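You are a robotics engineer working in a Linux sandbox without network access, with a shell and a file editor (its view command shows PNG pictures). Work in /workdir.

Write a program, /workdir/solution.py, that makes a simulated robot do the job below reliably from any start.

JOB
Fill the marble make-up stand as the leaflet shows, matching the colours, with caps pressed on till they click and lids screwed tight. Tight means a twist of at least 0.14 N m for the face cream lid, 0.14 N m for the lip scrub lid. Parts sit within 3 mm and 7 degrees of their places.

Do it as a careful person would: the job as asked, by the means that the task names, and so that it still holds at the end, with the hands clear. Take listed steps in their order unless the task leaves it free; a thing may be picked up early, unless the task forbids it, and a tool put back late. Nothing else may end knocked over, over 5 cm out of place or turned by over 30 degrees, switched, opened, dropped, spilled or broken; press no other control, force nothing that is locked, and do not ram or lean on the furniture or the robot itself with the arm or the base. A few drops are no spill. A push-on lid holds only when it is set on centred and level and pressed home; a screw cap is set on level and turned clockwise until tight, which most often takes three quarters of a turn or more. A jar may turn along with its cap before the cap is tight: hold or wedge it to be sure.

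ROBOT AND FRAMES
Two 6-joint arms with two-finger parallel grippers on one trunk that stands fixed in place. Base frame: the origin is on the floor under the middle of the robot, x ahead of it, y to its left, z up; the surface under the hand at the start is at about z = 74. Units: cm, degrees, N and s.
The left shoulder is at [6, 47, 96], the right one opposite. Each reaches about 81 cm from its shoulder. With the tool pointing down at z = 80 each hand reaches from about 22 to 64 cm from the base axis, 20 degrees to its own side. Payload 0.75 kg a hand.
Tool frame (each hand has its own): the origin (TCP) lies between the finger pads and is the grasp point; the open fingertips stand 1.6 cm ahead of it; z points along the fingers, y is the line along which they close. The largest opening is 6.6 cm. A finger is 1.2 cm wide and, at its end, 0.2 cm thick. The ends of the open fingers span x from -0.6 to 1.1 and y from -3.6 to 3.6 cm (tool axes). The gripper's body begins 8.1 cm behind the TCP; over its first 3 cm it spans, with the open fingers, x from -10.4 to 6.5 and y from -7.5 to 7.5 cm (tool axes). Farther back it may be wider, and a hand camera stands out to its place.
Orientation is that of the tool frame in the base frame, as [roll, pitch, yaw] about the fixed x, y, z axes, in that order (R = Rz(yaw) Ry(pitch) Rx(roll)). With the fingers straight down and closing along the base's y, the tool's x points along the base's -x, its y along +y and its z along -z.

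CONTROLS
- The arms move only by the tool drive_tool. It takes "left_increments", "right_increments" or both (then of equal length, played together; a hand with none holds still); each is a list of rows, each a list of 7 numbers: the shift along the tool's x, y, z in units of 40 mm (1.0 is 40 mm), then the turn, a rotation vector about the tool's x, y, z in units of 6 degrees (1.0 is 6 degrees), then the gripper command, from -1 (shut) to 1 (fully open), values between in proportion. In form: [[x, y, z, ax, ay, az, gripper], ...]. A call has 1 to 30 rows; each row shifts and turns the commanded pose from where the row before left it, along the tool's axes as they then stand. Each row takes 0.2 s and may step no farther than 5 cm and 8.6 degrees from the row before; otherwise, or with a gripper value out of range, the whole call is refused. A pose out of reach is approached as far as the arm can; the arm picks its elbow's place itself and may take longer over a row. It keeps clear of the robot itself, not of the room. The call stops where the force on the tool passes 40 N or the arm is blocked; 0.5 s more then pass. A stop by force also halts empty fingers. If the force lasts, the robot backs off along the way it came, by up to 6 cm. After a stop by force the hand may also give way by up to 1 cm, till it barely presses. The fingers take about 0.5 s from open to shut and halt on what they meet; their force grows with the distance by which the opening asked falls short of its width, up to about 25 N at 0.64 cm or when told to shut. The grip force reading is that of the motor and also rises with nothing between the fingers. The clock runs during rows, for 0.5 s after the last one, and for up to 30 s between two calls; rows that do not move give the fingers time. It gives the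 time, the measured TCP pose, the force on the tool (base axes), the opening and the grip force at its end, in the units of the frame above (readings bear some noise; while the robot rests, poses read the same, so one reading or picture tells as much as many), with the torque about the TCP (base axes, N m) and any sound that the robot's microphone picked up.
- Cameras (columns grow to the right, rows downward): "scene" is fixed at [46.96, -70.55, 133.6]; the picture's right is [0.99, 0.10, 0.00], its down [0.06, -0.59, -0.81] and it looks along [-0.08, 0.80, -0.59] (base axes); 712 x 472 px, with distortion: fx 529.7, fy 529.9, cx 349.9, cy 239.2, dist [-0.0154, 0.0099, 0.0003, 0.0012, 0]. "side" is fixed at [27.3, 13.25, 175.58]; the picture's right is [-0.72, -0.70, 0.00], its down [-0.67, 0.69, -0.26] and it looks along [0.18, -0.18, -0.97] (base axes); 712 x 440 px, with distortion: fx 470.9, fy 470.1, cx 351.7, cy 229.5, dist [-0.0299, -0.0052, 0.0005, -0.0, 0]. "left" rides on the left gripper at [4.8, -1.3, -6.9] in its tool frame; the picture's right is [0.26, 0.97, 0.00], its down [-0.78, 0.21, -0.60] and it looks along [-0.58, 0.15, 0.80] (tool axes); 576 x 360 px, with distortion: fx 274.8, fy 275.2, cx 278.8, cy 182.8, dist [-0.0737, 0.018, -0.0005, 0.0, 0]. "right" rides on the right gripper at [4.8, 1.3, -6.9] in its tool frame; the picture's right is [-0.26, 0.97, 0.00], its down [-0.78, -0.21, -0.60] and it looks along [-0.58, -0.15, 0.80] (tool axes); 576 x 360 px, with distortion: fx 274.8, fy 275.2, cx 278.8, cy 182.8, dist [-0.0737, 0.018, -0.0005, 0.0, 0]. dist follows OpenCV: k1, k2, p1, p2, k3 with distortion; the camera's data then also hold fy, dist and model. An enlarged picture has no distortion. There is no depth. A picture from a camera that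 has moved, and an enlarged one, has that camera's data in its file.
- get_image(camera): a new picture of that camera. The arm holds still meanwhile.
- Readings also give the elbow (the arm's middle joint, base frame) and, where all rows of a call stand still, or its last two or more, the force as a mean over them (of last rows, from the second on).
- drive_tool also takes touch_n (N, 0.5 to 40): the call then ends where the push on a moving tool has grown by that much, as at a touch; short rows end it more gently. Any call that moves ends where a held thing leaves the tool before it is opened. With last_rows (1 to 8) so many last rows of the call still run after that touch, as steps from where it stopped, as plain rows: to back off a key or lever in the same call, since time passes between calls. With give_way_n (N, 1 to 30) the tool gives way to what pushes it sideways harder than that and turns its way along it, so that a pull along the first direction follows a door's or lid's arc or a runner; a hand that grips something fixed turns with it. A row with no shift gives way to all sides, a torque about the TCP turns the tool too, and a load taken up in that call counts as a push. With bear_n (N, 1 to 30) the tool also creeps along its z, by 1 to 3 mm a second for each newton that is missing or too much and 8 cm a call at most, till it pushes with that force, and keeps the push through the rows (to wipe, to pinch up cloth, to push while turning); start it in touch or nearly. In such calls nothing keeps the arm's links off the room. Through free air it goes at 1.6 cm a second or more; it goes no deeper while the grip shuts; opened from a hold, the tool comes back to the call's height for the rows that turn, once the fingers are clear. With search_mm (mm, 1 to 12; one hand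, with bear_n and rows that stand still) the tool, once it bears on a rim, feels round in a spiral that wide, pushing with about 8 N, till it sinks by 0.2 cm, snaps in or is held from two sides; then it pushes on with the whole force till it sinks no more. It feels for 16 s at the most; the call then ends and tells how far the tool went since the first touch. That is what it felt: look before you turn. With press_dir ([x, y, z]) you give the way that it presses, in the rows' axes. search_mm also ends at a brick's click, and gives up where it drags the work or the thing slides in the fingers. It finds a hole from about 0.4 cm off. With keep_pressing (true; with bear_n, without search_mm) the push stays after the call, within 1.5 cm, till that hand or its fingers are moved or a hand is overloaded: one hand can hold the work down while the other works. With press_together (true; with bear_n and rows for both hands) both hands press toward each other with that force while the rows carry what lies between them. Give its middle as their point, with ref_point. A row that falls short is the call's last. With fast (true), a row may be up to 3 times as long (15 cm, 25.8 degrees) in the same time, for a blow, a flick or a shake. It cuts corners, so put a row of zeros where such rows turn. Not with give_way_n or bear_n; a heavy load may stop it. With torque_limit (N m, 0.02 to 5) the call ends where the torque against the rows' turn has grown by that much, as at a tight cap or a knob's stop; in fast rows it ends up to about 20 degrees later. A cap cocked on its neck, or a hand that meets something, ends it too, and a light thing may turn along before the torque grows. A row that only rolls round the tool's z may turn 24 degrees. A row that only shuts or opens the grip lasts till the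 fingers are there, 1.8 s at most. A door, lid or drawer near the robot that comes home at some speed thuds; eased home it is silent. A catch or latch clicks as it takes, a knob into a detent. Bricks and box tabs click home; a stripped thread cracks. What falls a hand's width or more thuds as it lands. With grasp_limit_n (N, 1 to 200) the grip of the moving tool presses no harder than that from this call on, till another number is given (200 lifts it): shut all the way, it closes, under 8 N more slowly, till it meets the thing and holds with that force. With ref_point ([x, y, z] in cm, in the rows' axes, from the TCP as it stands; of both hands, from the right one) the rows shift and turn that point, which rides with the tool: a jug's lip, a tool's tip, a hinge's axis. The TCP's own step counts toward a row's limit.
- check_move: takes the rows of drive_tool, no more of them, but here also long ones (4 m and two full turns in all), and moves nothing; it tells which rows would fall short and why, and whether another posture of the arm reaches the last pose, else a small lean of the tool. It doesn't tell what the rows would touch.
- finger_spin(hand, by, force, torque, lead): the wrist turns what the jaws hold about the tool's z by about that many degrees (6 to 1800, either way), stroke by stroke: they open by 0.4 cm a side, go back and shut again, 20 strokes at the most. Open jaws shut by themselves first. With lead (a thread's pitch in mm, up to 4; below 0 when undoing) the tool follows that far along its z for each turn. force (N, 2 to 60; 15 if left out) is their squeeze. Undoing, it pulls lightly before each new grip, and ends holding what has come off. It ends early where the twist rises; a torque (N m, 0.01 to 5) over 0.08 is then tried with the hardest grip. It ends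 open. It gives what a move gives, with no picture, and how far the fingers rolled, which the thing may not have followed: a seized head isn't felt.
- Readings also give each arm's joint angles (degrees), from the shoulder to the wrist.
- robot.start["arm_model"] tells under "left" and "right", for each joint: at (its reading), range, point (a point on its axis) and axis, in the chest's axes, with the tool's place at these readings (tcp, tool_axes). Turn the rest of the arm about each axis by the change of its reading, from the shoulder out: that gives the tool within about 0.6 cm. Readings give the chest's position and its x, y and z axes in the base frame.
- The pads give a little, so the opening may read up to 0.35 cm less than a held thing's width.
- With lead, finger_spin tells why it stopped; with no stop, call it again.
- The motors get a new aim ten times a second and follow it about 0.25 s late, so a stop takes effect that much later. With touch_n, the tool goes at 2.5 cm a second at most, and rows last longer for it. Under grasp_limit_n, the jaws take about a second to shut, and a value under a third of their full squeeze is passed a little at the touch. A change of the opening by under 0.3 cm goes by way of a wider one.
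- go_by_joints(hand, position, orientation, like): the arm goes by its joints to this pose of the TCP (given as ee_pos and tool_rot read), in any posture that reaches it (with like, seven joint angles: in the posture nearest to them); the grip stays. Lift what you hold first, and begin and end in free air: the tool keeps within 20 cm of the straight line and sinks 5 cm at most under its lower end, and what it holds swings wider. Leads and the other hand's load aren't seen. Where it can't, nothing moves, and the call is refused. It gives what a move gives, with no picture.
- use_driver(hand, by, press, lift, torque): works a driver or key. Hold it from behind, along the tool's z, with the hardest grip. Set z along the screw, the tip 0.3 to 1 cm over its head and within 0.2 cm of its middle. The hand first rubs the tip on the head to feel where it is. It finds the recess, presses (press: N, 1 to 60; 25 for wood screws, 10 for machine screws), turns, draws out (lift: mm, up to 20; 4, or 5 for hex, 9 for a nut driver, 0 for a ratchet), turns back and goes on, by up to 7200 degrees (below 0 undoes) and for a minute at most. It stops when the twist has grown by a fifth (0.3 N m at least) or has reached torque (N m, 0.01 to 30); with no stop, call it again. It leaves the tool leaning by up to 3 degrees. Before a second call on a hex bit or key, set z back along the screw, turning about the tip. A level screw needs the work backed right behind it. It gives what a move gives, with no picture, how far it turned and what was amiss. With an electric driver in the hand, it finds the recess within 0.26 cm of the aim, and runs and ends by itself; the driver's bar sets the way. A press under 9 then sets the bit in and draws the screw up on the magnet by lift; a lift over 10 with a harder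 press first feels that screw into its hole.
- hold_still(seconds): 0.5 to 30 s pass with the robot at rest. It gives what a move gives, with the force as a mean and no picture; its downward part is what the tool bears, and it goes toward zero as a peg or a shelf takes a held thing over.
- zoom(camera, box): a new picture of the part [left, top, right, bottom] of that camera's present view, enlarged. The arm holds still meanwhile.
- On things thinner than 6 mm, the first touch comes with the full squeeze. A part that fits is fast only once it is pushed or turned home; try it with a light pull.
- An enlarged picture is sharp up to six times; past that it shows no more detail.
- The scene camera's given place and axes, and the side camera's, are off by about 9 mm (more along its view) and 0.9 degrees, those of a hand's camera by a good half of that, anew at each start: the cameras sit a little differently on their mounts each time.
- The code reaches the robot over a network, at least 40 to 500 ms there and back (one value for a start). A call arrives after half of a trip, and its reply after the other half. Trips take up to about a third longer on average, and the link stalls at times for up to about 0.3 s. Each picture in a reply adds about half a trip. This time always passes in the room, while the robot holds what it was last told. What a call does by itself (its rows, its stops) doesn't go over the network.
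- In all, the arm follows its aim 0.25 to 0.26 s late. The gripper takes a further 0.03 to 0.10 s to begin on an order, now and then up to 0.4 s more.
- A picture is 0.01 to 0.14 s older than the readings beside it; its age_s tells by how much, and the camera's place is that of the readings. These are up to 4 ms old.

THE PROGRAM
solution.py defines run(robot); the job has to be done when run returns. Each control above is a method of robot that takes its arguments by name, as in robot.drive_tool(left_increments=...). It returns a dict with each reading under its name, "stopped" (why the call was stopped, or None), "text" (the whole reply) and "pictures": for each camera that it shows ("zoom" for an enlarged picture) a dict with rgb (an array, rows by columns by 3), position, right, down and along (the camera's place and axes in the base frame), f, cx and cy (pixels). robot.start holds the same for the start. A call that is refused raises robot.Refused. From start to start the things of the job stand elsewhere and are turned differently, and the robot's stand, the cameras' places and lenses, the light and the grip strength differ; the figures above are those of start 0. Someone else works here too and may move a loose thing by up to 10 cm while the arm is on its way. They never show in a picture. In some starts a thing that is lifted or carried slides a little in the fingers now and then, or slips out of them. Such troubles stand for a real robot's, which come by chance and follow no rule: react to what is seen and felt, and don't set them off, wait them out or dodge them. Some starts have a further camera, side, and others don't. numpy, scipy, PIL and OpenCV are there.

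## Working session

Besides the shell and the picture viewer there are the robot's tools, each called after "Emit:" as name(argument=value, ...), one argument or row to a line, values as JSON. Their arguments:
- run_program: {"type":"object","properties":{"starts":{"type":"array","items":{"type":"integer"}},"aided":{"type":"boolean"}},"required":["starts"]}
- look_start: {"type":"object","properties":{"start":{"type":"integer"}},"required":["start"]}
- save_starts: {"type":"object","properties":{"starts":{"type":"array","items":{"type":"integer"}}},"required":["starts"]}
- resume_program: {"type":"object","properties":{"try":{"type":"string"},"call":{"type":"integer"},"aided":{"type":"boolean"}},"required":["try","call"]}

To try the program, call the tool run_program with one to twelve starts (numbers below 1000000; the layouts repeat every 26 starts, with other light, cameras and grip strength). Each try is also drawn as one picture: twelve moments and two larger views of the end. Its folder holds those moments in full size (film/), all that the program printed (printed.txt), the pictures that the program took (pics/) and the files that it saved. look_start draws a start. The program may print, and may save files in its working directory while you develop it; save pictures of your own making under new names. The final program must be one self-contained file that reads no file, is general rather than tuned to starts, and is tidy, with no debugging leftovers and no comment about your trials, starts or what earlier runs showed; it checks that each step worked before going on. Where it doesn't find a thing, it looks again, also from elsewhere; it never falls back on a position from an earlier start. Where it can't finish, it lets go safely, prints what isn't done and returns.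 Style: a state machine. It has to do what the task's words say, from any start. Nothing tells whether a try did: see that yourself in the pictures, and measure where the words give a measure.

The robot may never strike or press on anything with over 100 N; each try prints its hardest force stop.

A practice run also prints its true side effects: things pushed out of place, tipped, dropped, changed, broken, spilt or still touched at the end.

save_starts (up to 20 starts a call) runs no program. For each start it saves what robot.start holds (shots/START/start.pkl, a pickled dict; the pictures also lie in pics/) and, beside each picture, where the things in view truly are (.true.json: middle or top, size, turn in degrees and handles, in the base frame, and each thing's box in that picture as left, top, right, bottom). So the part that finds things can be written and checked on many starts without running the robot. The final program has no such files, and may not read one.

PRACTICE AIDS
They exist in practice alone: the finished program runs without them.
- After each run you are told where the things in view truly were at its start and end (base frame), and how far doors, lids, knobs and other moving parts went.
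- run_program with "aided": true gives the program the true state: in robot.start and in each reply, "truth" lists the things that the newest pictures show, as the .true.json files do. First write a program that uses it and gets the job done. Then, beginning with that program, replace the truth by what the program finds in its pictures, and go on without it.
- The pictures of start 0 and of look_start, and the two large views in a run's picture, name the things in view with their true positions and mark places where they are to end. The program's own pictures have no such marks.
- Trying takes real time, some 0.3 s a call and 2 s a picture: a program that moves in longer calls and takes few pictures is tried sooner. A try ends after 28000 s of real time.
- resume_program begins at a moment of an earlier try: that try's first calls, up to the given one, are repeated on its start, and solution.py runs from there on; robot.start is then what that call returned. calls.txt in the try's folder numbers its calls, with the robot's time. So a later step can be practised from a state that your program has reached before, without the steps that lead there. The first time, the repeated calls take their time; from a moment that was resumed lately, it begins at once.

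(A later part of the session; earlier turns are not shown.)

Emit:
run_program(
  starts=[26,28,30,33,35,36,37,38],
  aided=true,
)

```text
start 26: the program ran to its end; ended at 1167 s after 522 calls; force stops 0; side effects: none; picture: runs/018_start26/film.png
truly, at the start (base frame, cm): marble make-up stand middle [52.9, 5.9, 75.5], turned -91.0 degrees; red lipstick middle [51.1, 24.5, 77.2], turned -82.0 degrees; orange lipstick middle [45.9, 38.1, 77.2], turned -74.0 degrees; pink lipstick middle [46.2, 25.4, 77.2], turned -76.0 degrees; purple lipstick middle [51.9, 34.8, 77.2], turned -117.0 degrees; brown lipstick middle [38.4, 29.7, 77.2], turned -88.0 degrees; face cream pot middle [67.5, -19.4, 75.8], turned -56.0 degrees; lip scrub pot middle [60.6, 29.3, 75.8], turned -83.0 degrees; powder brush middle [59.7, -17.6, 78.1], turned -110.0 degrees; red lipstick cap middle [61.2, -24.9, 75.9], turned -61.0 degrees; orange lipstick cap middle [42.8, -17.0, 75.9], turned -65.0 degrees; pink lipstick cap middle [43.9, -26.6, 75.9], turned -105.0 degrees; purple lipstick cap middle [37.2, -16.3, 75.9], turned -104.0 degrees; brown lipstick cap middle [49.4, -10.9, 75.9], turned -71.0 degrees; face cream lid middle [57.4, 36.7, 74.7], turned -109.0 degrees; lip scrub lid middle [55.1, -27.8, 74.7], turned -83.0 degrees
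truly, at the end (base frame, cm): marble make-up stand middle [52.9, 5.9, 75.5], turned -91.0 degrees; red lipstick middle [51.1, 24.5, 77.2], turned -82.0 degrees; orange lipstick middle [45.9, 38.1, 77.2], turned -74.0 degrees; pink lipstick middle [46.2, 25.4, 77.2], turned -76.0 degrees; purple lipstick middle [56.8, 0.9, 78.7], turned 136.0 degrees; brown lipstick middle [38.4, 29.7, 77.2], turned -88.0 degrees; face cream pot middle [49.8, 13.5, 77.6], turned -2.0 degrees; lip scrub pot middle [60.6, 29.3, 75.8], turned -83.0 degrees; powder brush middle [47.9, -34.9, 78.1], turned -116.0 degrees; red lipstick cap middle [61.2, -24.9, 75.9], turned -61.0 degrees; orange lipstick cap middle [42.8, -17.0, 75.9], turned -65.0 degrees; pink lipstick cap middle [43.9, -26.6, 75.9], turned -105.0 degrees; purple lipstick cap middle [37.2, -16.3, 75.9], turned -104.0 degrees; brown lipstick cap middle [49.4, -10.9, 75.9], turned -71.0 degrees; face cream lid middle [49.8, 13.5, 79.4], turned 91.0 degrees; lip scrub lid middle [55.1, -27.8, 74.7], turned -83.0 degrees

start 28: the program ran to its end; ended at 1440 s after 654 calls; force stops 0; side effects: none; picture: runs/018_start28/film.png
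truly, at the start (base frame, cm): marble make-up stand middle [52.3, 2.9, 75.5], turned -107.0 degrees; red lipstick middle [54.6, 26.3, 77.2], turned -77.0 degrees; orange lipstick middle [41.8, 38.8, 77.2], turned -117.0 degrees; pink lipstick middle [36.0, 15.8, 77.2], turned -96.0 degrees; purple lipstick middle [41.6, 23.8, 77.2], turned -92.0 degrees; brown lipstick middle [47.2, 24.7, 77.2], turned -85.0 degrees; face cream pot middle [60.7, -19.3, 75.8], turned -85.0 degrees; lip scrub pot middle [61.0, 27.5, 75.8], turned -125.0 degrees; powder brush middle [67.3, -4.3, 78.1], turned -117.0 degrees; red lipstick cap middle [51.5, -20.5, 75.9], turned -110.0 degrees; orange lipstick cap middle [36.6, -13.3, 75.9], turned -112.0 degrees; pink lipstick cap middle [52.1, -26.6, 75.9], turned -64.0 degrees; purple lipstick cap middle [46.1, -20.3, 75.9], turned -88.0 degrees; brown lipstick cap middle [50.2, -15.7, 75.9], turned -72.0 degrees; face cream lid middle [52.3, 35.0, 74.7], turned -96.0 degrees; lip scrub lid middle [66.9, -26.0, 74.7], turned -82.0 degrees
truly, at the end (base frame, cm): marble make-up stand middle [52.3, 2.9, 75.5], turned -107.0 degrees; red lipstick middle [59.0, 11.4, 78.7], turned -117.0 degrees; orange lipstick middle [41.8, 38.8, 77.2], turned -117.0 degrees; pink lipstick middle [36.0, 15.8, 77.2], turned -96.0 degrees; purple lipstick middle [41.6, 23.8, 77.2], turned -92.0 degrees; brown lipstick middle [47.2, 24.7, 77.2], turned -85.0 degrees; face cream pot middle [60.7, -19.3, 75.8], turned -85.0 degrees; lip scrub pot middle [47.1, -3.3, 77.6], turned -108.0 degrees; powder brush middle [67.3, -4.3, 78.1], turned -117.0 degrees; red lipstick cap middle [51.5, -20.5, 75.9], turned -110.0 degrees; orange lipstick cap middle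 [36.6, -13.3, 75.9], turned -112.0 degrees; pink lipstick cap middle [52.1, -26.6, 75.9], turned -64.0 degrees; purple lipstick cap middle [46.1, -20.3, 75.9], turned -88.0 degrees; brown lipstick cap middle [50.2, -15.7, 75.9], turned -72.0 degrees; face cream lid middle [52.3, 35.0, 74.7], turned -96.0 degrees; lip scrub lid middle [47.1, -3.3, 79.4], turned 97.0 degrees

start 30: the program ran to its end; ended at 1292 s after 584 calls; force stops 0; side effects: none; picture: runs/018_start30/film.png
truly, at the start (base frame, cm): marble make-up stand middle [52.2, 2.9, 75.5], turned -106.0 degrees; red lipstick middle [42.1, 26.6, 77.2], turned -67.0 degrees; orange lipstick middle [52.5, 26.5, 77.2], turned -80.0 degrees; pink lipstick middle [34.5, 20.3, 77.2], turned -66.0 degrees; purple lipstick middle [51.3, 21.5, 77.2], turned -96.0 degrees; brown lipstick middle [48.3, 34.8, 77.2], turned -87.0 degrees; face cream pot middle [62.5, -18.8, 75.8], turned -69.0 degrees; lip scrub pot middle [60.7, 27.4, 75.8], turned -83.0 degrees; powder brush middle [71.7, -13.9, 78.1], turned -89.0 degrees; red lipstick cap middle [42.6, -22.3, 75.9], turned -113.0 degrees; orange lipstick cap middle [36.3, -11.5, 75.9], turned -52.0 degrees; pink lipstick cap middle [42.3, -31.0, 75.9], turned -109.0 degrees; purple lipstick cap middle [48.8, -16.2, 75.9], turned -117.0 degrees; brown lipstick cap middle [54.2, -15.1, 75.9], turned -101.0 degrees; face cream lid middle [57.6, 36.4, 74.7], turned -53.0 degrees; lip scrub lid middle [66.2, -26.4, 74.7], turned -87.0 degrees
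truly, at the end (base frame, cm): marble make-up stand middle [52.2, 2.9, 75.5], turned -106.0 degrees; red lipstick middle [42.1, 26.6, 77.2], turned -67.0 degrees; orange lipstick middle [52.5, 26.5, 77.2], turned -80.0 degrees; pink lipstick middle [56.0, 1.8, 78.7], turned 40.0 degrees; purple lipstick middle [51.3, 21.5, 77.2], turned -96.0 degrees; brown lipstick middle [48.3, 34.8, 77.2], turned -87.0 degrees; face cream pot middle [51.1, 11.0, 77.6], turned -17.0 degrees; lip scrub pot middle [60.7, 27.4, 75.8], turned -83.0 degrees; powder brush middle [71.7, -13.9, 78.1], turned -89.0 degrees; red lipstick cap middle [42.6, -22.3, 75.9], turned -113.0 degrees; orange lipstick cap middle [36.3, -11.5, 75.9], turned -52.0 degrees; pink lipstick cap middle [42.3, -31.0, 75.9], turned -109.0 degrees; purple lipstick cap middle [48.8, -16.2, 75.9], turned -117.0 degrees; brown lipstick cap middle [54.2, -15.1, 75.9], turned -101.0 degrees; face cream lid middle [51.1, 11.0, 79.4], turned -99.0 degrees; lip scrub lid middle [66.2, -26.4, 74.7], turned -87.0 degrees

start 33: the program ran to its end; ended at 3347 s after 2373 calls; force stops 0; side effects: none; picture: runs/018_start33/film.png
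truly, at the start (base frame, cm): marble make-up stand middle [57.2, 8.0, 75.5], turned -84.0 degrees; red lipstick middle [51.9, 25.7, 77.2], turned -98.0 degrees; orange lipstick middle [39.8, 36.9, 77.2], turned -95.0 degrees; pink lipstick middle [56.6, 27.1, 77.2], turned -67.0 degrees; purple lipstick middle [43.6, 25.2, 77.2], turned -104.0 degrees; brown lipstick middle [44.5, 20.8, 77.2], turned -64.0 degrees; face cream pot middle [59.5, -14.1, 75.8], turned -44.0 degrees; lip scrub pot middle [63.5, 27.6, 75.8], turned -125.0 degrees; powder brush middle [68.1, -16.2, 78.1], turned -92.0 degrees; red lipstick cap middle [53.4, -23.0, 75.9], turned -71.0 degrees; orange lipstick cap middle [37.2, -12.7, 75.9], turned -122.0 degrees; pink lipstick cap middle [51.2, -28.8, 75.9], turned -87.0 degrees; purple lipstick cap middle [34.2, -8.7, 75.9], turned -92.0 degrees; brown lipstick cap middle [42.6, -14.4, 75.9], turned -122.0 degrees; face cream lid middle [53.6, 37.8, 74.7], turned -122.0 degrees; lip scrub lid middle [57.7, -30.0, 74.7], turned -88.0 degrees
truly, at the end (base frame, cm): marble make-up stand middle [57.3, 7.9, 75.5], turned -84.0 degrees; red lipstick middle [51.9, 25.7, 77.2], turned -98.0 degrees; orange lipstick middle [39.8, 36.9, 77.2], turned -95.0 degrees; pink lipstick middle [55.0, 28.1, 77.2], turned -7.0 degrees; purple lipstick middle [43.6, 25.2, 77.2], turned -104.0 degrees; brown lipstick middle [44.5, 20.8, 77.2], turned -64.0 degrees; face cream pot middle [59.5, -14.1, 75.8], turned -44.0 degrees; lip scrub pot middle [54.9, 0.2, 78.2], turned -86.0 degrees; powder brush middle [68.1, -16.2, 78.1], turned -92.0 degrees; red lipstick cap middle [53.4, -23.0, 75.9], turned -71.0 degrees; orange lipstick cap middle [37.2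, -12.7, 75.9], turned -122.0 degrees; pink lipstick cap middle [51.2, -28.8, 75.9], turned -87.0 degrees; purple lipstick cap middle [34.2, -8.7, 75.9], turned -92.0 degrees; brown lipstick cap middle [42.2, -14.6, 75.9], turned -122.0 degrees; face cream lid middle [53.6, 37.8, 74.7], turned -122.0 degrees; lip scrub lid middle [54.3, 0.1, 80.0], turned -80.0 degrees

start 35: the program ran to its end; ended at 1012 s after 485 calls; force stops 0; side effects: none; picture: runs/018_start35/film.png
truly, at the start (base frame, cm): marble make-up stand middle [51.7, 6.6, 75.5], turned -111.0 degrees; red lipstick middle [51.7, 25.2, 77.2], turned -114.0 degrees; orange lipstick middle [46.3, 36.0, 77.2], turned -70.0 degrees; pink lipstick middle [38.9, 25.4, 77.2], turned -79.0 degrees; purple lipstick middle [45.0, 27.1, 77.2], turned -101.0 degrees; brown lipstick middle [42.3, 31.9, 77.2], turned -87.0 degrees; face cream pot middle [59.7, -14.4, 75.8], turned -85.0 degrees; lip scrub pot middle [60.9, 28.7, 75.8], turned -99.0 degrees; powder brush middle [67.2, -17.4, 78.1], turned -96.0 degrees; red lipstick cap middle [53.4, -22.0, 75.9], turned -68.0 degrees; orange lipstick cap middle [34.1, -10.1, 75.9], turned -62.0 degrees; pink lipstick cap middle [49.6, -29.4, 75.9], turned -97.0 degrees; purple lipstick cap middle [44.8, -21.4, 75.9], turned -124.0 degrees; brown lipstick cap middle [53.6, -12.1, 75.9], turned -55.0 degrees; face cream lid middle [60.1, 37.9, 74.7], turned -103.0 degrees; lip scrub lid middle [65.0, -25.4, 74.7], turned -84.0 degrees
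truly, at the end (base frame, cm): marble make-up stand middle [51.7, 6.6, 75.5], turned -111.0 degrees; red lipstick middle [59.0, 14.5, 78.6], turned 110.0 degrees; orange lipstick middle [46.3, 36.0, 77.2], turned -70.0 degrees; pink lipstick middle [38.9, 25.4, 77.2], turned -79.0 degrees; purple lipstick middle [45.0, 27.1, 77.2], turned -101.0 degrees; brown lipstick middle [42.3, 31.9, 77.2], turned -87.0 degrees; face cream pot middle [59.7, -14.4, 75.8], turned -85.0 degrees; lip scrub pot middle [60.9, 28.7, 75.8], turned -99.0 degrees; powder brush middle [48.7, 7.7, 79.5], turned -70.0 degrees; red lipstick cap middle [59.0, 14.5, 80.6], turned 16.0 degrees; orange lipstick cap middle [34.1, -10.1, 75.9], turned -62.0 degrees; pink lipstick cap middle [49.6, -29.4, 75.9], turned -97.0 degrees; purple lipstick cap middle [44.8, -21.4, 75.9], turned -124.0 degrees; brown lipstick cap middle [53.6, -12.1, 75.9], turned -55.0 degrees; face cream lid middle [60.1, 37.9, 74.7], turned -103.0 degrees; lip scrub lid middle [65.0, -25.4, 74.7], turned -84.0 degrees

start 36: the program ran to its end; ended at 938 s after 446 calls; force stops 0; side effects: none; picture: runs/018_start36/film.png
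truly, at the start (base frame, cm): marble make-up stand middle [57.9, 6.1, 75.5], turned -99.0 degrees; red lipstick middle [45.3, 16.2, 77.2], turned -105.0 degrees; orange lipstick middle [41.0, 26.5, 77.2], turned -85.0 degrees; pink lipstick middle [38.7, 15.8, 77.2], turned -60.0 degrees; purple lipstick middle [46.4, 27.6, 77.2], turned -76.0 degrees; brown lipstick middle [38.1, 31.2, 77.2], turned -79.0 degrees; face cream pot middle [61.9, -16.0, 75.8], turned -107.0 degrees; lip scrub pot middle [67.1, 29.9, 75.8], turned -86.0 degrees; powder brush middle [70.2, -12.3, 78.1], turned -70.0 degrees; red lipstick cap middle [60.7, -22.4, 75.9], turned -85.0 degrees; orange lipstick cap middle [40.2, -12.1, 75.9], turned -115.0 degrees; pink lipstick cap middle [41.2, -16.9, 75.9], turned -99.0 degrees; purple lipstick cap middle [51.4, -19.1, 75.9], turned -92.0 degrees; brown lipstick cap middle [40.2, -3.5, 75.9], turned -60.0 degrees; face cream lid middle [56.4, 28.6, 74.7], turned -127.0 degrees; lip scrub lid middle [60.7, -28.1, 74.7], turned -108.0 degrees
truly, at the end (base frame, cm): marble make-up stand middle [57.9, 6.1, 75.5], turned -99.0 degrees; red lipstick middle [45.3, 16.2, 77.2], turned -105.0 degrees; orange lipstick middle [62.7, 10.4, 78.6], turned 105.0 degrees; pink lipstick middle [38.7, 15.8, 77.2], turned -60.0 degrees; purple lipstick middle [46.3, 27.8, 77.2], turned -76.0 degrees; brown lipstick middle [38.1, 31.2, 77.2], turned -79.0 degrees; face cream pot middle [61.9, -16.0, 75.8], turned -107.0 degrees; lip scrub pot middle [67.1, 29.9, 75.8], turned -86.0 degrees; powder brush middle [54.7, 6.5, 79.5], turned -54.0 degrees; red lipstick cap middle [60.7, -22.4, 75.9], turned -85.0 degrees; orange lipstick cap middle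 [62.7, 10.4, 80.6], turned -84.0 degrees; pink lipstick cap middle [41.2, -16.9, 75.9], turned -99.0 degrees; purple lipstick cap middle [51.4, -19.1, 75.9], turned -92.0 degrees; brown lipstick cap middle [40.2, -3.5, 75.9], turned -60.0 degrees; face cream lid middle [56.4, 28.6, 74.7], turned -127.0 degrees; lip scrub lid middle [60.7, -28.1, 74.7], turned -108.0 degrees

start 37: the program ran to its end; ended at 1001 s after 444 calls; force stops 0; side effects: none; picture: runs/018_start37/film.png
truly, at the start (base frame, cm): marble make-up stand middle [55.9, 5.1, 75.5], turned -97.0 degrees; red lipstick middle [51.8, 22.8, 77.2], turned -88.0 degrees; orange lipstick middle [52.2, 36.5, 77.2], turned -79.0 degrees; pink lipstick middle [38.5, 18.9, 77.2], turned -89.0 degrees; purple lipstick middle [46.9, 23.0, 77.2], turned -116.0 degrees; brown lipstick middle [37.7, 28.7, 77.2], turned -100.0 degrees; face cream pot middle [66.7, -19.3, 75.8], turned -74.0 degrees; lip scrub pot middle [65.1, 27.2, 75.8], turned -122.0 degrees; powder brush middle [60.7, -15.0, 78.1], turned -80.0 degrees; red lipstick cap middle [58.7, -22.3, 75.9], turned -70.0 degrees; orange lipstick cap middle [41.2, -11.8, 75.9], turned -99.0 degrees; pink lipstick cap middle [47.3, -15.3, 75.9], turned -90.0 degrees; purple lipstick cap middle [36.5, -18.3, 75.9], turned -63.0 degrees; brown lipstick cap middle [40.7, -4.3, 75.9], turned -54.0 degrees; face cream lid middle [54.2, 30.2, 74.7], turned -63.0 degrees; lip scrub lid middle [63.8, -29.8, 74.7], turned -63.0 degrees
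truly, at the end (base frame, cm): marble make-up stand middle [55.9, 5.0, 75.5], turned -97.0 degrees; red lipstick middle [51.8, 22.8, 77.2], turned -88.0 degrees; orange lipstick middle [52.2, 36.5, 77.2], turned -79.0 degrees; pink lipstick middle [38.5, 18.9, 77.2], turned -89.0 degrees; purple lipstick middle [59.3, -0.4, 78.6], turned -47.0 degrees; brown lipstick middle [37.7, 28.7, 77.2], turned -100.0 degrees; face cream pot middle [66.7, -19.3, 75.8], turned -74.0 degrees; lip scrub pot middle [65.1, 27.2, 75.8], turned -122.0 degrees; powder brush middle [52.7, 5.4, 79.5], turned -89.0 degrees; red lipstick cap middle [58.7, -22.3, 75.9], turned -70.0 degrees; orange lipstick cap middle [41.2, -11.8, 75.9], turned -99.0 degrees; pink lipstick cap middle [47.3, -15.3, 75.9], turned -90.0 degrees; purple lipstick cap middle [59.3, -0.4, 80.6], turned -41.0 degrees; brown lipstick cap middle [40.7, -4.3, 75.9], turned -54.0 degrees; face cream lid middle [54.2, 30.2, 74.7], turned -63.0 degrees; lip scrub lid middle [63.8, -29.8, 74.7], turned -63.0 degrees

start 38: the program ran to its end; ended at 1889 s after 882 calls; force stops 0; side effects: none; picture: runs/018_start38/film.png
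truly, at the start (base frame, cm): marble make-up stand middle [55.6, 5.2, 75.5], turned -97.0 degrees; red lipstick middle [51.2, 23.8, 77.2], turned -70.0 degrees; orange lipstick middle [60.6, 40.5, 77.2], turned -92.0 degrees; pink lipstick middle [55.8, 24.0, 77.2], turned -53.0 degrees; purple lipstick middle [42.8, 30.0, 77.2], turned -61.0 degrees; brown lipstick middle [41.1, 22.6, 77.2], turned -91.0 degrees; face cream pot middle [60.6, -19.4, 75.8], turned -86.0 degrees; lip scrub pot middle [63.2, 27.3, 75.8], turned -118.0 degrees; powder brush middle [71.6, -14.5, 78.1], turned -90.0 degrees; red lipstick cap middle [52.5, -23.4, 75.9], turned -106.0 degrees; orange lipstick cap middle [41.4, -11.6, 75.9], turned -51.0 degrees; pink lipstick cap middle [48.3, -29.3, 75.9], turned -105.0 degrees; purple lipstick cap middle [48.1, -15.5, 75.9], turned -128.0 degrees; brown lipstick cap middle [53.1, -13.3, 75.9], turned -117.0 degrees; face cream lid middle [53.2, 30.9, 74.7], turned -52.0 degrees; lip scrub lid middle [57.4, -26.8, 74.7], turned -96.0 degrees
truly, at the end (base frame, cm): marble make-up stand middle [55.6, 5.2, 75.5], turned -97.0 degrees; red lipstick middle [51.6, 33.9, 77.2], turned -82.0 degrees; orange lipstick middle [60.6, 40.5, 77.2], turned -92.0 degrees; pink lipstick middle [59.6, 4.7, 78.7], turned 107.0 degrees; purple lipstick middle [42.8, 30.0, 77.2], turned -61.0 degrees; brown lipstick middle [41.1, 22.6, 77.2], turned -91.0 degrees; face cream pot middle [53.3, 13.0, 77.6], turned 82.0 degrees; lip scrub pot middle [63.2, 27.3, 75.8], turned -118.0 degrees; powder brush middle [71.6, -14.5, 78.1], turned -90.0 degrees; red lipstick cap middle [52.5, -23.4, 75.9], turned -106.0 degrees; orange lipstick cap middle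 [41.4, -11.6, 75.9], turned -51.0 degrees; pink lipstick cap middle [48.3, -29.3, 75.9], turned -105.0 degrees; purple lipstick cap middle [48.1, -15.5, 75.9], turned -128.0 degrees; brown lipstick cap middle [53.1, -13.3, 75.9], turned -117.0 degrees; face cream lid middle [53.3, 13.0, 79.6], turned 6.0 degrees; lip scrub lid middle [57.4, -26.8, 74.7], turned -96.0 degrees
```

```bash
cd /workdir; cat > show.sh <<'E'
#!/bin/bash
for f in runs/$1_start${2:-*}/printed.txt; do echo "#### $f"; grep -E "PICK|RESULT|!!|studied|  end |INHAND|Traceback|Error|SET_DOWN|Not done|filled" $f | sed -E 's/real=[0-9]+ cpu=[0-9]+ mem=[0-9]+ //; s/stopped in row.*left the tool/LEFT/; s/  +/ /g' | cut -c1-${W:-170}; done
E
chmod +x show.sh; ./show.sh 018 | grep -v "INJECTED" | awk '/####/{n=0} {n++; if(n<42) print}'
```

```text
#### runs/018_start26/printed.txt
== t=214.5 PICK brush at [ 59.7 -17.2 73.8] lean 0 right cost 6.7 tilt 15 grip 7.3 halt (array([ 48. , -34.5, 74. ]), 0)
== t=309.5 PICK teal pot at [ 67.4 -19. 73.8] lean 0 right cost 7.2 tilt 30 grip 2.6 halt (array([34.5, 3. , 74. ]), 0)
 studied teal pot 4 0.87 0.87 [51.7 -3.8 78.8] lean 0 yaw 16 TRUE [51.8, -4.1, 78.8] foot 77.0 tilt 0 yaw -25.0 d9
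== t=411.5 PICK teal pot at [51.7 -3.8 76.9] lean 0 left cost 4.8 tilt 35 grip 2.6 halt None
RESULT teal pot placed troubles 1 (array([49.5, 13.9, 77.6]), 0) TRUE [49.8, 13.4, 77.6] foot 75.8 tilt 0 yaw -1.0
== t=499.8 PICK teal lid at [57. 37.1 74. ] lean 0 left cost 2.8 tilt 5 grip 1.15 halt None
 studied teal lid 4 0.94 0.94 [55.1 27.1 74.7] lean 0 yaw -130 TRUE [55.3, 26.7, 74.7] foot 74.0 tilt 0 yaw -121.0 d20
 end 0.02 d25
== t=622.0 PICK teal lid at [55.1 27.1 73.9] lean 0 left cost 2.4 tilt 0 grip 1.15 halt None
RESULT teal lid placed troubles 1 (array([49.6, 13.9, 79.4]), 0) TRUE [49.8, 13.5, 79.4] foot 78.6 tilt 0 yaw 91.0
== t=920.8 PICK purple lipstick at [51.6 35.2 73.9] lean 0 left cost 4.6 tilt 30 grip 4.3 halt None
 studied purple lipstick 4 0.83 0.83 [53.5 33.8 74.9] lean 90 yaw 106 TRUE [53.8, 33.4, 75.0] foot 73.6 tilt 90 yaw -164.0 d35
== t=1040.6 PICK purple lipstick at [54.4 30.8 74.9] lean 90 left cost 11.9 tilt -35 grip 4.3 halt None
RESULT purple lipstick placed troubles 1 (array([56.6, 1.3, 78.7]), 0) TRUE [56.8, 0.9, 78.7] foot 75.5 tilt 0 yaw 136.0
Not done: red lipstick, orange lipstick, pink lipstick, brown lipstick, red cap, orange cap, pink cap, purple cap, brown cap, yellow pot, yellow lid, brush
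#### runs/018_start28/printed.txt
== t=209.8 PICK yellow pot at [61. 28.1 74. ] lean 0 left cost 6.5 tilt 5 grip 2.6 halt (array([36., 0., 74.]), 0)
 studied yellow pot 4 0.82 0.82 [47.5 8.2 78.8] lean 0 yaw -60 TRUE [47.4, 7.8, 78.8] foot 77.0 tilt 0 yaw -123.0 d4
== t=315.2 PICK yellow pot at [47.5 8.2 76.9] lean 0 left cost 3.2 tilt 25 grip 2.6 halt None
RESULT yellow pot placed troubles 1 (array([47.2, -2.8, 77.6]), 0) TRUE [47.1, -3.4, 77.6] foot 75.8 tilt 0 yaw -107.0
== t=396.1 PICK yellow lid at [ 67.4 -25.3 74. ] lean 0 right cost 3.3 tilt 25 grip 1.15 halt None
 studied yellow lid 4 0.93 0.93 [ 63.4 -12.6 74.9] lean 0 yaw -20 TRUE [63.0, -13.2, 74.7] foot 74.0 tilt 180 yaw -146.0 d15
 end 0.50 d18
== t=507.7 PICK yellow lid at [ 63.4 -12.6 75.6] lean 180 right cost 28.8 tilt -40 grip 0.35 halt (array([37.5, 3.8, 76. ]), 90)
 studied yellow lid 4 0.95 0.95 [36.6 4.7 76. ] lean 90 yaw 89 TRUE [36.4, 4.3, 76.0] foot 73.8 tilt 90 yaw -1.0 d24
 end 0.10 d25
== t=671.4 PICK yellow lid at [36.6 3.9 76. ] lean 90 left cost 11.1 tilt 0 grip 1.15 halt (array([38.1, 4.9, 76. ]), 90)
 studied yellow lid 4 0.94 0.94 [37.8 4.2 76. ] lean 90 yaw -151 TRUE [37.5, 3.8, 76.0] foot 73.8 tilt 90 yaw 119.0 d31
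 end 0.20 d32
 end 0.19 d33
 end 0.83 d34
== t=881.2 PICK yellow lid at [38.4 4.6 76. ] lean 90 right cost 8.0 tilt 30 grip 1.15 halt None
RESULT yellow lid placed troubles 3 (array([47.4, -2.9, 79.4]), 0) TRUE [47.1, -3.3, 79.4] foot 78.6 tilt 0 yaw 97.0
== t=1230.2 PICK red lipstick at [54.7 26.9 74. ] lean 0 left cost 2.5 tilt 15 grip 4.3 halt None
 studied red lipstick 4 0.82 0.82 [56.4 24. 77.1] lean 0 yaw -46 TRUE [56.3, 23.5, 77.2] foot 74.0 tilt 0 yaw -85.0 d44
== t=1334.8 PICK red lipstick at [56.4 24. 74. ] lean 0 left cost 2.4 tilt 20 grip 4.3 halt None
RESULT red lipstick placed troubles 1 (array([59.2, 11.9, 78.7]), 0) TRUE [59.0, 11.4, 78.7] foot 75.5 tilt 0 yaw -117.0
Not done: orange lipstick, pink lipstick, purple lipstick, brown lipstick, red cap, orange cap, pink cap, purple cap, brown cap, teal pot, teal lid, brush
#### runs/018_start30/printed.txt
== t=214.2 PICK teal pot at [ 62. -18.6 73.9] lean 0 right cost 5.1 tilt 20 grip 2.6 halt (array([36. , 1.5, 74. ]), 0)
 studied teal pot 4 0.85 0.85 [45.4 -2.8 78.8] lean 0 yaw 111 TRUE [46.0, -2.9, 78.8] foot 77.0 tilt 0 yaw -42.0 d4
== t=314.5 PICK teal pot at [45.4 -2.8 76.9] lean 0 left cost 2.3 tilt 20 grip 2.6 halt None
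RESULT teal pot placed troubles 1 (array([50.3, 11.1, 77.6]), 0) TRUE [51.1, 11.0, 77.6] foot 75.8 tilt 0 yaw -16.0
== t=401.2 PICK teal lid at [56.9 36.4 74.2] lean 0 left cost 2.1 tilt 10 grip 1.15 halt None
 studied teal lid 4 0.94 0.94 [56.6 31.1 74.9] lean 0 yaw -33 TRUE [57.3, 31.0, 74.7] foot 74.0 tilt 0 yaw -47.0 d14
 end 0.02 d19
== t=526.4 PICK teal lid at [56.6 31.1 74.1] lean 0 left cost 4.2 tilt 15 grip 1.15 halt None
RESULT teal lid placed troubles 1 (array([50.4, 11.1, 79.4]), 0) TRUE [51.1, 11.0, 79.4] foot 78.6 tilt 0 yaw -99.0
== t=840.2 PICK pink lipstick at [34. 20.2 74. ] lean 0 left cost 4.1 tilt 25 grip 4.3 halt None
!! check, pink lipstick: it isn't seated
 studied pink lipstick 4 0.82 0.82 [56.6 7.2 77.9] lean 90 yaw 94 TRUE [57.2, 7.1, 77.9] foot 76.3 tilt 94 yaw -176.0 d30
== t=975.9 PICK pink lipstick at [56.8 4. 77.9] lean 90 left cost 21.4 tilt -30 grip 1.5 halt (array([31.4, -4.2, 75. ]), 90)
 studied pink lipstick 4 0.83 0.83 [33.1 -1.9 75.1] lean 90 yaw 60 TRUE [33.7, -1.9, 75.0] foot 73.6 tilt 90 yaw 150.0 d36
== t=1135.6 PICK pink lipstick at [31.6 -4.6 75.1] lean 90 left cost 8.5 tilt -45 grip 4.3 halt None
RESULT pink lipstick placed troubles 3 (array([55.3, 2. , 78.7]), 0) TRUE [56.0, 1.8, 78.7] foot 75.5 tilt 0 yaw 40.0
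Not done: red lipstick, orange lipstick, purple lipstick, brown lipstick, red cap, orange cap, pink cap, purple cap, brown cap, yellow pot, yellow lid, brush
#### runs/018_start33/printed.txt
== t=193.7 PICK yellow pot at [63.5 28.5 73.9] lean 0 left cost 10.2 tilt 10 grip 2.6 halt (array([37.5, 1.5, 74. ]), 0)
 studied yellow pot 4 0.83 0.83 [58.4 36.5 76.1] lean 90 yaw -66 TRUE [58.6, 35.6, 76.1] foot 74.0 tilt 90 yaw 114.0 d4
 studied pink lipstick 4 0.83 0.83 [55. 28.9 77.2] lean 0 yaw 63 TRUE [55.0, 28.1, 77.2] foot 74.0 tilt 0 yaw -7.0 d7
== t=364.1 PICK yellow pot at [57.6 38.2 76.1] lean 90 left cost 13.1 tilt 10 grip 2.6 halt (array([31.4, 0.6, 76.1]), 90)
 studied yellow pot 4 0.84 0.84 [33.1 1.4 76.2] lean 90 yaw 30 TRUE [32.8, 1.0, 76.1] foot 74.0 tilt 90 yaw -151.0 d17
== t=509.8 PICK yellow pot at [31.5 0.5 76.2] lean 90 left cost 9.0 tilt -40 grip 2.6 halt None
RESULT yellow pot placed troubles 2 (array([55.1, 1.1, 77.6]), 0) TRUE [54.7, 0.2, 77.6] foot 75.8 tilt 0 yaw -85.0
== t=606.0 PICK yellow lid at [ 58.6 -29.2 74. ] lean 0 right cost 5.2 tilt 30 grip 1.15 halt None
 studied yellow lid 4 0.94 0.94 [ 48.2 -15.8 74.9] lean 0 yaw 28 TRUE [47.6, -16.5, 74.7] foot 74.0 tilt 180 yaw -10.0 d27
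 end 0.77 d31
== t=737.3 PICK yellow lid at [ 48.2 -15.8 75.6] lean 180 right cost 23.4 tilt -45 grip 0.35 halt (array([37.9, 0.9, 76. ]), 90)
 studied yellow lid 4 0.96 0.96 [38.1 2. 76. ] lean 90 yaw 119 TRUE [37.8, 1.5, 75.9] foot 73.5 tilt 90 yaw -152.0 d37
 end 0.17 d38
 end 0.58 d39
== t=920.4 PICK yellow lid at [38.5 1.4 76. ] lean 90 left cost 9.5 tilt 30 grip 1.15 halt None
 ~~ 986.7 CARRY INHAND lip scrub lid [ 0.3 13.8 -4.4] [54.0, 0.8, 85.8] tilt 8 op 3.72 stop None 
!! tighten, yellow lid: the fingers haven't got it
!! tighten, yellow lid: the fingers haven't got it
!! tighten, yellow lid: the fingers haven't got it
!! tighten, yellow lid: the fingers haven't got it
!! tighten, yellow lid: the fingers haven't got it
!! tighten, yellow lid: the fingers haven't got it
!! tighten, yellow lid: the fingers haven't got it
!! tighten, yellow lid: the fingers haven't got it
!! tighten, yellow lid: the fingers haven't got it
!! tighten, yellow lid: the fingers haven't got it
!! check, yellow lid: it isn't seated
RESULT yellow lid FAILED troubles 13 (array([54.7, 0.9, 80. ]), 7) TRUE [54.3, 0.1, 80.0] foot 78.6 tilt 19 yaw -80.0
== t=2548.7 PICK purple lipstick at [43.7 25.9 74.1] lean 0 left cost 6.2 tilt 35 grip 4.3 halt None
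!! pick, purple lipstick: the fingers meet something
 studied purple lipstick 4 0.78 0.78 [43.6 25.9 77.2] lean 0 yaw 46 TRUE [43.6, 25.2, 77.2] foot 74.0 tilt 0 yaw -104.0 d48
== t=2659.5 PICK purple lipstick at [43.6 25.9 74.1] lean 0 left cost 6.3 tilt 35 grip 4.3 halt None
!! pick, purple lipstick: the fingers meet something
 studied purple lipstick 4 0.79 0.79 [43.6 25.9 77.2] lean 0 yaw 27 TRUE [43.6, 25.2, 77.2] foot 74.0 tilt 0 yaw -104.0 d54
== t=2773.9 PICK purple lipstick at [43.6 25.9 74.1] lean 0 left cost 6.1 tilt 35 grip 4.3 halt None
!! pick, purple lipstick: the fingers meet something
 studied purple lipstick 4 0.79 0.79 [43.6 25.9 77.2] lean 0 yaw 45 TRUE [43.6, 25.2, 77.2] foot 74.0 tilt 0 yaw -104.0 d60
== t=2888.3 PICK purple lipstick at [43.6 25.9 74.1] lean 0 left cost 6.2 tilt 35 grip 4.3 halt None
!! pick, purple lipstick: the fingers meet something
 studied purple lipstick 4 0.78 0.78 [43.6 25.9 77.2] lean 0 yaw 40 TRUE [43.6, 25.2, 77.2] foot 74.0 tilt 0 yaw -104.0 d66
#### runs/018_start35/printed.txt
== t=193.3 PICK red lipstick at [51.9 25.8 74. ] lean 0 left cost 2.0 tilt 15 grip 4.3 halt None
 studied red lipstick 4 0.85 0.85 [47.7 28.2 75. ] lean 90 yaw 149 TRUE [47.6, 27.7, 75.0] foot 73.9 tilt 90 yaw -121.0 d4
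== t=300.0 PICK red lipstick at [50.4 26.6 75. ] lean 90 left cost 13.1 tilt -5 grip 1.5 halt (array([34.4, 3.3, 75. ]), 90)
 studied red lipstick 4 0.79 0.79 [36.1 5.9 75. ] lean 90 yaw 60 TRUE [35.7, 5.5, 75.0] foot 73.8 tilt 90 yaw 150.0 d14
== t=432.1 PICK red lipstick at [34.6 3.1 75. ] lean 90 left cost 8.2 tilt -40 grip 4.3 halt None
RESULT red lipstick placed troubles 2 (array([59.2, 15.1, 78.7]), 0) TRUE [59.0, 14.5, 78.7] foot 75.5 tilt 0 yaw 110.0
== t=552.7 PICK red cap at [ 53.9 -21.4 73.9] lean 0 right cost 4.3 tilt 10 grip 2.7 halt (array([34.5, 1.5, 74. ]), 0)
 studied red cap 4 0.89 0.89 [41.4 -5. 75.8] lean 0 yaw 99 TRUE [40.9, -5.4, 75.9] foot 74.0 tilt 0 yaw -20.0 d25
 end 0.01 d27
== t=658.2 PICK red cap at [41.4 -5. 73.9] lean 0 right cost 4.4 tilt 10 grip 2.7 halt (array([34.5, 1.5, 74. ]), 0)
== t=734.9 PICK red cap at [34.5 1.5 74. ] lean 0 left cost 1.9 tilt 15 grip 2.7 halt None
RESULT red cap placed troubles 2 (array([59.2, 15.2, 80.6]), 0) TRUE [59.0, 14.5, 80.6] foot 78.7 tilt 0 yaw 16.0
== t=815.9 PICK brush at [ 67.8 -16.7 74. ] lean 0 right cost 3.7 tilt 35 grip 7.3 halt None
!! check, brush: it isn't seated
 studied brush 4 0.71 0.71 [53.9 3.7 81. ] lean 0 yaw -146 TRUE [53.6, 3.1, 81.1] foot 77.0 tilt 0 yaw -74.0 d43
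== t=926.2 PICK brush at [53.9 3.7 77. ] lean 0 left cost 1.9 tilt 20 grip 7.3 halt None
RESULT brush placed troubles 2 (array([49. , 8.3, 79.5]), 0) TRUE [48.7, 7.7, 79.5] foot 75.4 tilt 0 yaw -70.0
Not done: orange lipstick, pink lipstick, purple lipstick, brown lipstick, orange cap, pink cap, purple cap, brown cap, teal pot, yellow pot, teal lid, yellow lid
#### runs/018_start36/printed.txt
== t=185.9 PICK orange lipstick at [40.8 26.6 74.1] lean 0 left cost 4.5 tilt 25 grip 4.3 halt None
 studied orange lipstick 4 0.81 0.81 [48. 25.7 75. ] lean 90 yaw 12 TRUE [48.1, 25.6, 75.0] foot 73.8 tilt 90 yaw 102.0 d4
== t=303.0 PICK orange lipstick at [44.9 25. 75. ] lean 90 left cost 11.5 tilt -30 grip 4.3 halt None
RESULT orange lipstick placed troubles 1 (array([62.3, 10.5, 78.7]), 0) TRUE [62.7, 10.3, 78.7] foot 75.5 tilt 0 yaw 102.0
== t=395.8 PICK orange cap at [ 40.1 -11.9 74. ] lean 0 left cost 4.2 tilt 35 grip 2.7 halt None
 studied orange cap 4 0.86 0.77 [54.6 -0.2 77.7] lean 0 yaw -152 TRUE [54.8, -0.3, 77.7] foot 75.8 tilt 0 yaw -96.0 d18
 end 0.01 d19
== t=503.2 PICK orange cap at [54.6 -0.2 75.8] lean 0 left cost 3.4 tilt 35 grip 2.7 halt None
RESULT orange cap placed troubles 1 (array([62.5, 10.5, 80.6]), 0) TRUE [62.7, 10.4, 80.6] foot 78.7 tilt 0 yaw -84.0
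== t=583.5 PICK brush at [ 70. -12.2 74. ] lean 0 right cost 5.1 tilt 45 grip 7.3 halt None
!! check, brush: it isn't seated
 studied brush 4 0.73 0.62 [55.3 0.8 78. ] lean 101 yaw -161 TRUE [55.5, 0.6, 78.0] foot 75.5 tilt 102 yaw -149.0 d30
== t=702.7 PICK brush at [59.1 2.1 78.8] lean 101 right cost 13.6 tilt 56 grip 3.0 halt (array([37.5, 6. , 74. ]), 0)
 studied brush 4 0.80 0.80 [37.5 6.2 78.1] lean 0 yaw -76 TRUE [37.7, 6.1, 78.1] foot 74.0 tilt 0 yaw -82.0 d36
== t=852.2 PICK brush at [37.5 6.2 74. ] lean 0 left cost 1.8 tilt 15 grip 7.3 halt None
RESULT brush placed troubles 3 (array([54.5, 6.8, 79.5]), 0) TRUE [54.7, 6.5, 79.5] foot 75.4 tilt 0 yaw -54.0
Not done: red lipstick, pink lipstick, purple lipstick, brown lipstick, red cap, pink cap, purple cap, brown cap, teal pot, yellow pot, teal lid, yellow lid
#### runs/018_start37/printed.txt
== t=195.5 PICK purple lipstick at [46.5 23.6 74.1] lean 0 left cost 5.5 tilt 35 grip 4.3 halt None
 studied purple lipstick 4 0.84 0.84 [50.3 6.2 77.9] lean 90 yaw -175 TRUE [50.7, 5.7, 78.0] foot 76.8 tilt 90 yaw 95.0 d4
== t=307.9 PICK purple lipstick at [53.5 6.5 77.9] lean 90 left cost 7.4 tilt -45 grip 4.3 halt None
RESULT purple lipstick placed troubles 1 (array([58.9, 0.3, 78.7]), 0) TRUE [59.4, -0.4, 78.7] foot 75.5 tilt 0 yaw -46.0
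== t=407.1 PICK purple cap at [ 36.4 -18. 74. ] lean 0 right cost 5.1 tilt 40 grip 2.7 halt None
 studied purple cap 4 0.90 0.90 [ 51. -12.4 75. ] lean 90 yaw 89 TRUE [51.1, -13.0, 75.0] foot 73.8 tilt 90 yaw 178.0 d14
 end 0.09 d18
 end [] d19
 end 0.57 d20
== t=546.9 PICK purple cap at [ 51. -10.5 75. ] lean 90 right cost 16.0 tilt 5 grip 1.1 halt (array([33.5, 1.4, 75. ]), 90)
 studied purple cap 4 0.88 0.88 [34.6 3. 74.9] lean 90 yaw 59 TRUE [34.9, 2.6, 75.0] foot 73.7 tilt 90 yaw -31.0 d26
 end 0.11 d27
== t=686.7 PICK purple cap at [33.6 1.4 74.9] lean 90 left cost 8.5 tilt -40 grip 2.7 halt None
RESULT purple cap placed troubles 2 (array([59.1, 0.3, 80.6]), 0) TRUE [59.3, -0.4, 80.6] foot 78.7 tilt 0 yaw -41.0
== t=791.2 PICK brush at [ 60.5 -14.4 73.9] lean 0 right cost 4.3 tilt 40 grip 7.3 halt None
!! check, brush: it isn't seated
 studied brush 4 0.74 0.74 [54.9 2.2 81. ] lean 0 yaw 33 TRUE [55.2, 1.7, 81.1] foot 77.0 tilt 0 yaw -91.0 d38
== t=913.1 PICK brush at [54.9 2.2 76.9] lean 0 left cost 2.4 tilt 25 grip 7.3 halt None
RESULT brush placed troubles 2 (array([52.3, 6. , 79.5]), 0) TRUE [52.7, 5.4, 79.5] foot 75.4 tilt 0 yaw -89.0
Not done: red lipstick, orange lipstick, pink lipstick, brown lipstick, red cap, orange cap, pink cap, brown cap, teal pot, yellow pot, teal lid, yellow lid
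#### runs/018_start38/printed.txt
== t=199.9 PICK teal pot at [ 59.4 -20.3 74. ] lean 0 right cost 5.2 tilt 20 grip 2.6 halt (array([37.5, 0. , 74. ]), 0)
 ~~ 222.1 PICK MOVED face cream pot [60.6, -19.4, 75.8] -> [65.9, -18.0, 75.8] tilt 0 yaw -85.0 
!! pick, teal pot: it is no longer there
 studied teal pot 4 0.85 0.85 [ 64.7 -19. 75.7] lean 0 yaw 4 TRUE [65.9, -18.0, 75.8] foot 74.0 tilt 0 yaw -85.0 d3
== t=274.1 PICK teal pot at [ 64.7 -19. 73.9] lean 0 right cost 6.4 tilt 25 grip 2.6 halt (array([37.5, 0. , 74. ]), 0)
 studied teal pot 4 0.85 0.85 [ 64.4 -19.2 75.8] lean 0 yaw 6 TRUE [65.6, -18.2, 75.8] foot 74.0 tilt 0 yaw -85.0 d8
== t=368.7 PICK teal pot at [ 64.4 -19.2 73.9] lean 0 right cost 6.3 tilt 25 grip 2.6 halt (array([37.5, 0. , 74. ]), 0)
== t=445.2 PICK teal pot at [37.5 0. 74. ] lean 0 left cost 1.8 tilt 15 grip 2.6 halt None
RESULT teal pot placed troubles 3 (array([52.3, 12.2, 77.6]), 0) TRUE [53.3, 13.0, 77.6] foot 75.8 tilt 0 yaw -7.0
== t=521.3 PICK teal lid at [52.5 30.1 74. ] lean 0 left cost 1.7 tilt 10 grip 1.15 halt None
!! check, teal lid: it isn't seated
== t=588.6 PICK teal lid at [52.4 12.2 78. ] lean 2 left cost 12.5 tilt 48 grip 1.15 halt None
!! pick, teal lid: it is no longer there
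 studied teal lid 4 0.90 0.90 [52.7 21.4 74.8] lean 0 yaw 126 TRUE [53.5, 22.2, 74.7] foot 74.0 tilt 0 yaw -3.0 d27
 end 0.13 d31
 end 0.32 d32
== t=694.8 PICK red lipstick at [50.2 23.1 74.1] lean 0 left cost 4.7 tilt 5 grip 4.3 halt (array([51., 33., 74.]), 0)
== t=792.0 PICK teal lid at [52.7 21.4 75.5] lean 180 left cost 24.9 tilt -35 grip 0.35 halt (array([34.9, -2.4, 76. ]), 90)
 ~~ 858.4 CARRY INHAND face cream lid [14. -0.5 -1.5] [37.4, -1.0, 86.3] tilt 88 op 3.72 stop None 
 studied teal lid 4 0.92 0.94 [36.6 -4.2 75.9] lean 90 yaw -121 TRUE [37.7, -3.5, 76.0] foot 74.0 tilt 90 yaw 150.0 d43
 end 0.14 d44
 end 0.41 d45
== t=985.1 PICK teal lid at [36.3 -4.8 75.9] lean 90 left cost 8.5 tilt 45 grip 1.15 halt None
 ~~ 1046.8 CARRY INHAND face cream lid [-12.4 5.6 0.9] [44.3, 1.2, 86.4] tilt 73 op 3.76 stop None 
 ~~ 1053.7 CARRY INHAND face cream lid [ -3.9 -19.6 2.6] [52.5, 11.4, 86.2] tilt 9 op 3.76 stop None 
RESULT teal lid placed troubles 4 (array([52.4, 12.1, 79.4]), 1) TRUE [53.3, 13.0, 79.6] foot 78.8 tilt 0 yaw 6.0
== t=1508.7 PICK pink lipstick at [55.4 23.9 74.1] lean 0 left cost 4.1 tilt 30 grip 4.3 halt None
 studied pink lipstick 4 0.86 0.86 [52.1 21.6 75.1] lean 90 yaw 172 TRUE [53.0, 22.5, 75.0] foot 73.6 tilt 90 yaw -98.0 d55
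== t=1616.3 PICK pink lipstick at [55.3 21.2 75.1] lean 90 left cost 12.2 tilt 5 grip 4.3 halt (array([34.5, -0.1, 75. ]), 90)
 ~~ 1681.6 CARRY INHAND pink lipstick [13.9 -1. -1.3] [35.7, 3.5, 90.5] tilt 91 op 1.32 stop None 
 studied pink lipstick 4 0.83 0.83 [34.6 2.7 75.1] lean 90 yaw 90 TRUE [35.6, 3.4, 75.0] foot 73.6 tilt 90 yaw -179.0 d64
== t=1757.5 PICK pink lipstick at [34.6 -0.5 75.1] lean 90 left cost 9.6 tilt -45 grip 4.3 halt None
 ~~ 1829.9 CARRY INHAND pink lipstick [-1.7 20.6 7.7] [56.5, 5.0, 88.0] tilt 12 op 1.28 stop None 
RESULT pink lipstick placed troubles 2 (array([58.5, 3.8, 78.7]), 0) TRUE [59.6, 4.7, 78.7] foot 75.5 tilt 0 yaw 107.0
Not done: red lipstick, orange lipstick, purple lipstick, brown lipstick, red cap, orange cap, pink cap, purple cap, brown cap, yellow pot, yellow lid, brush
```

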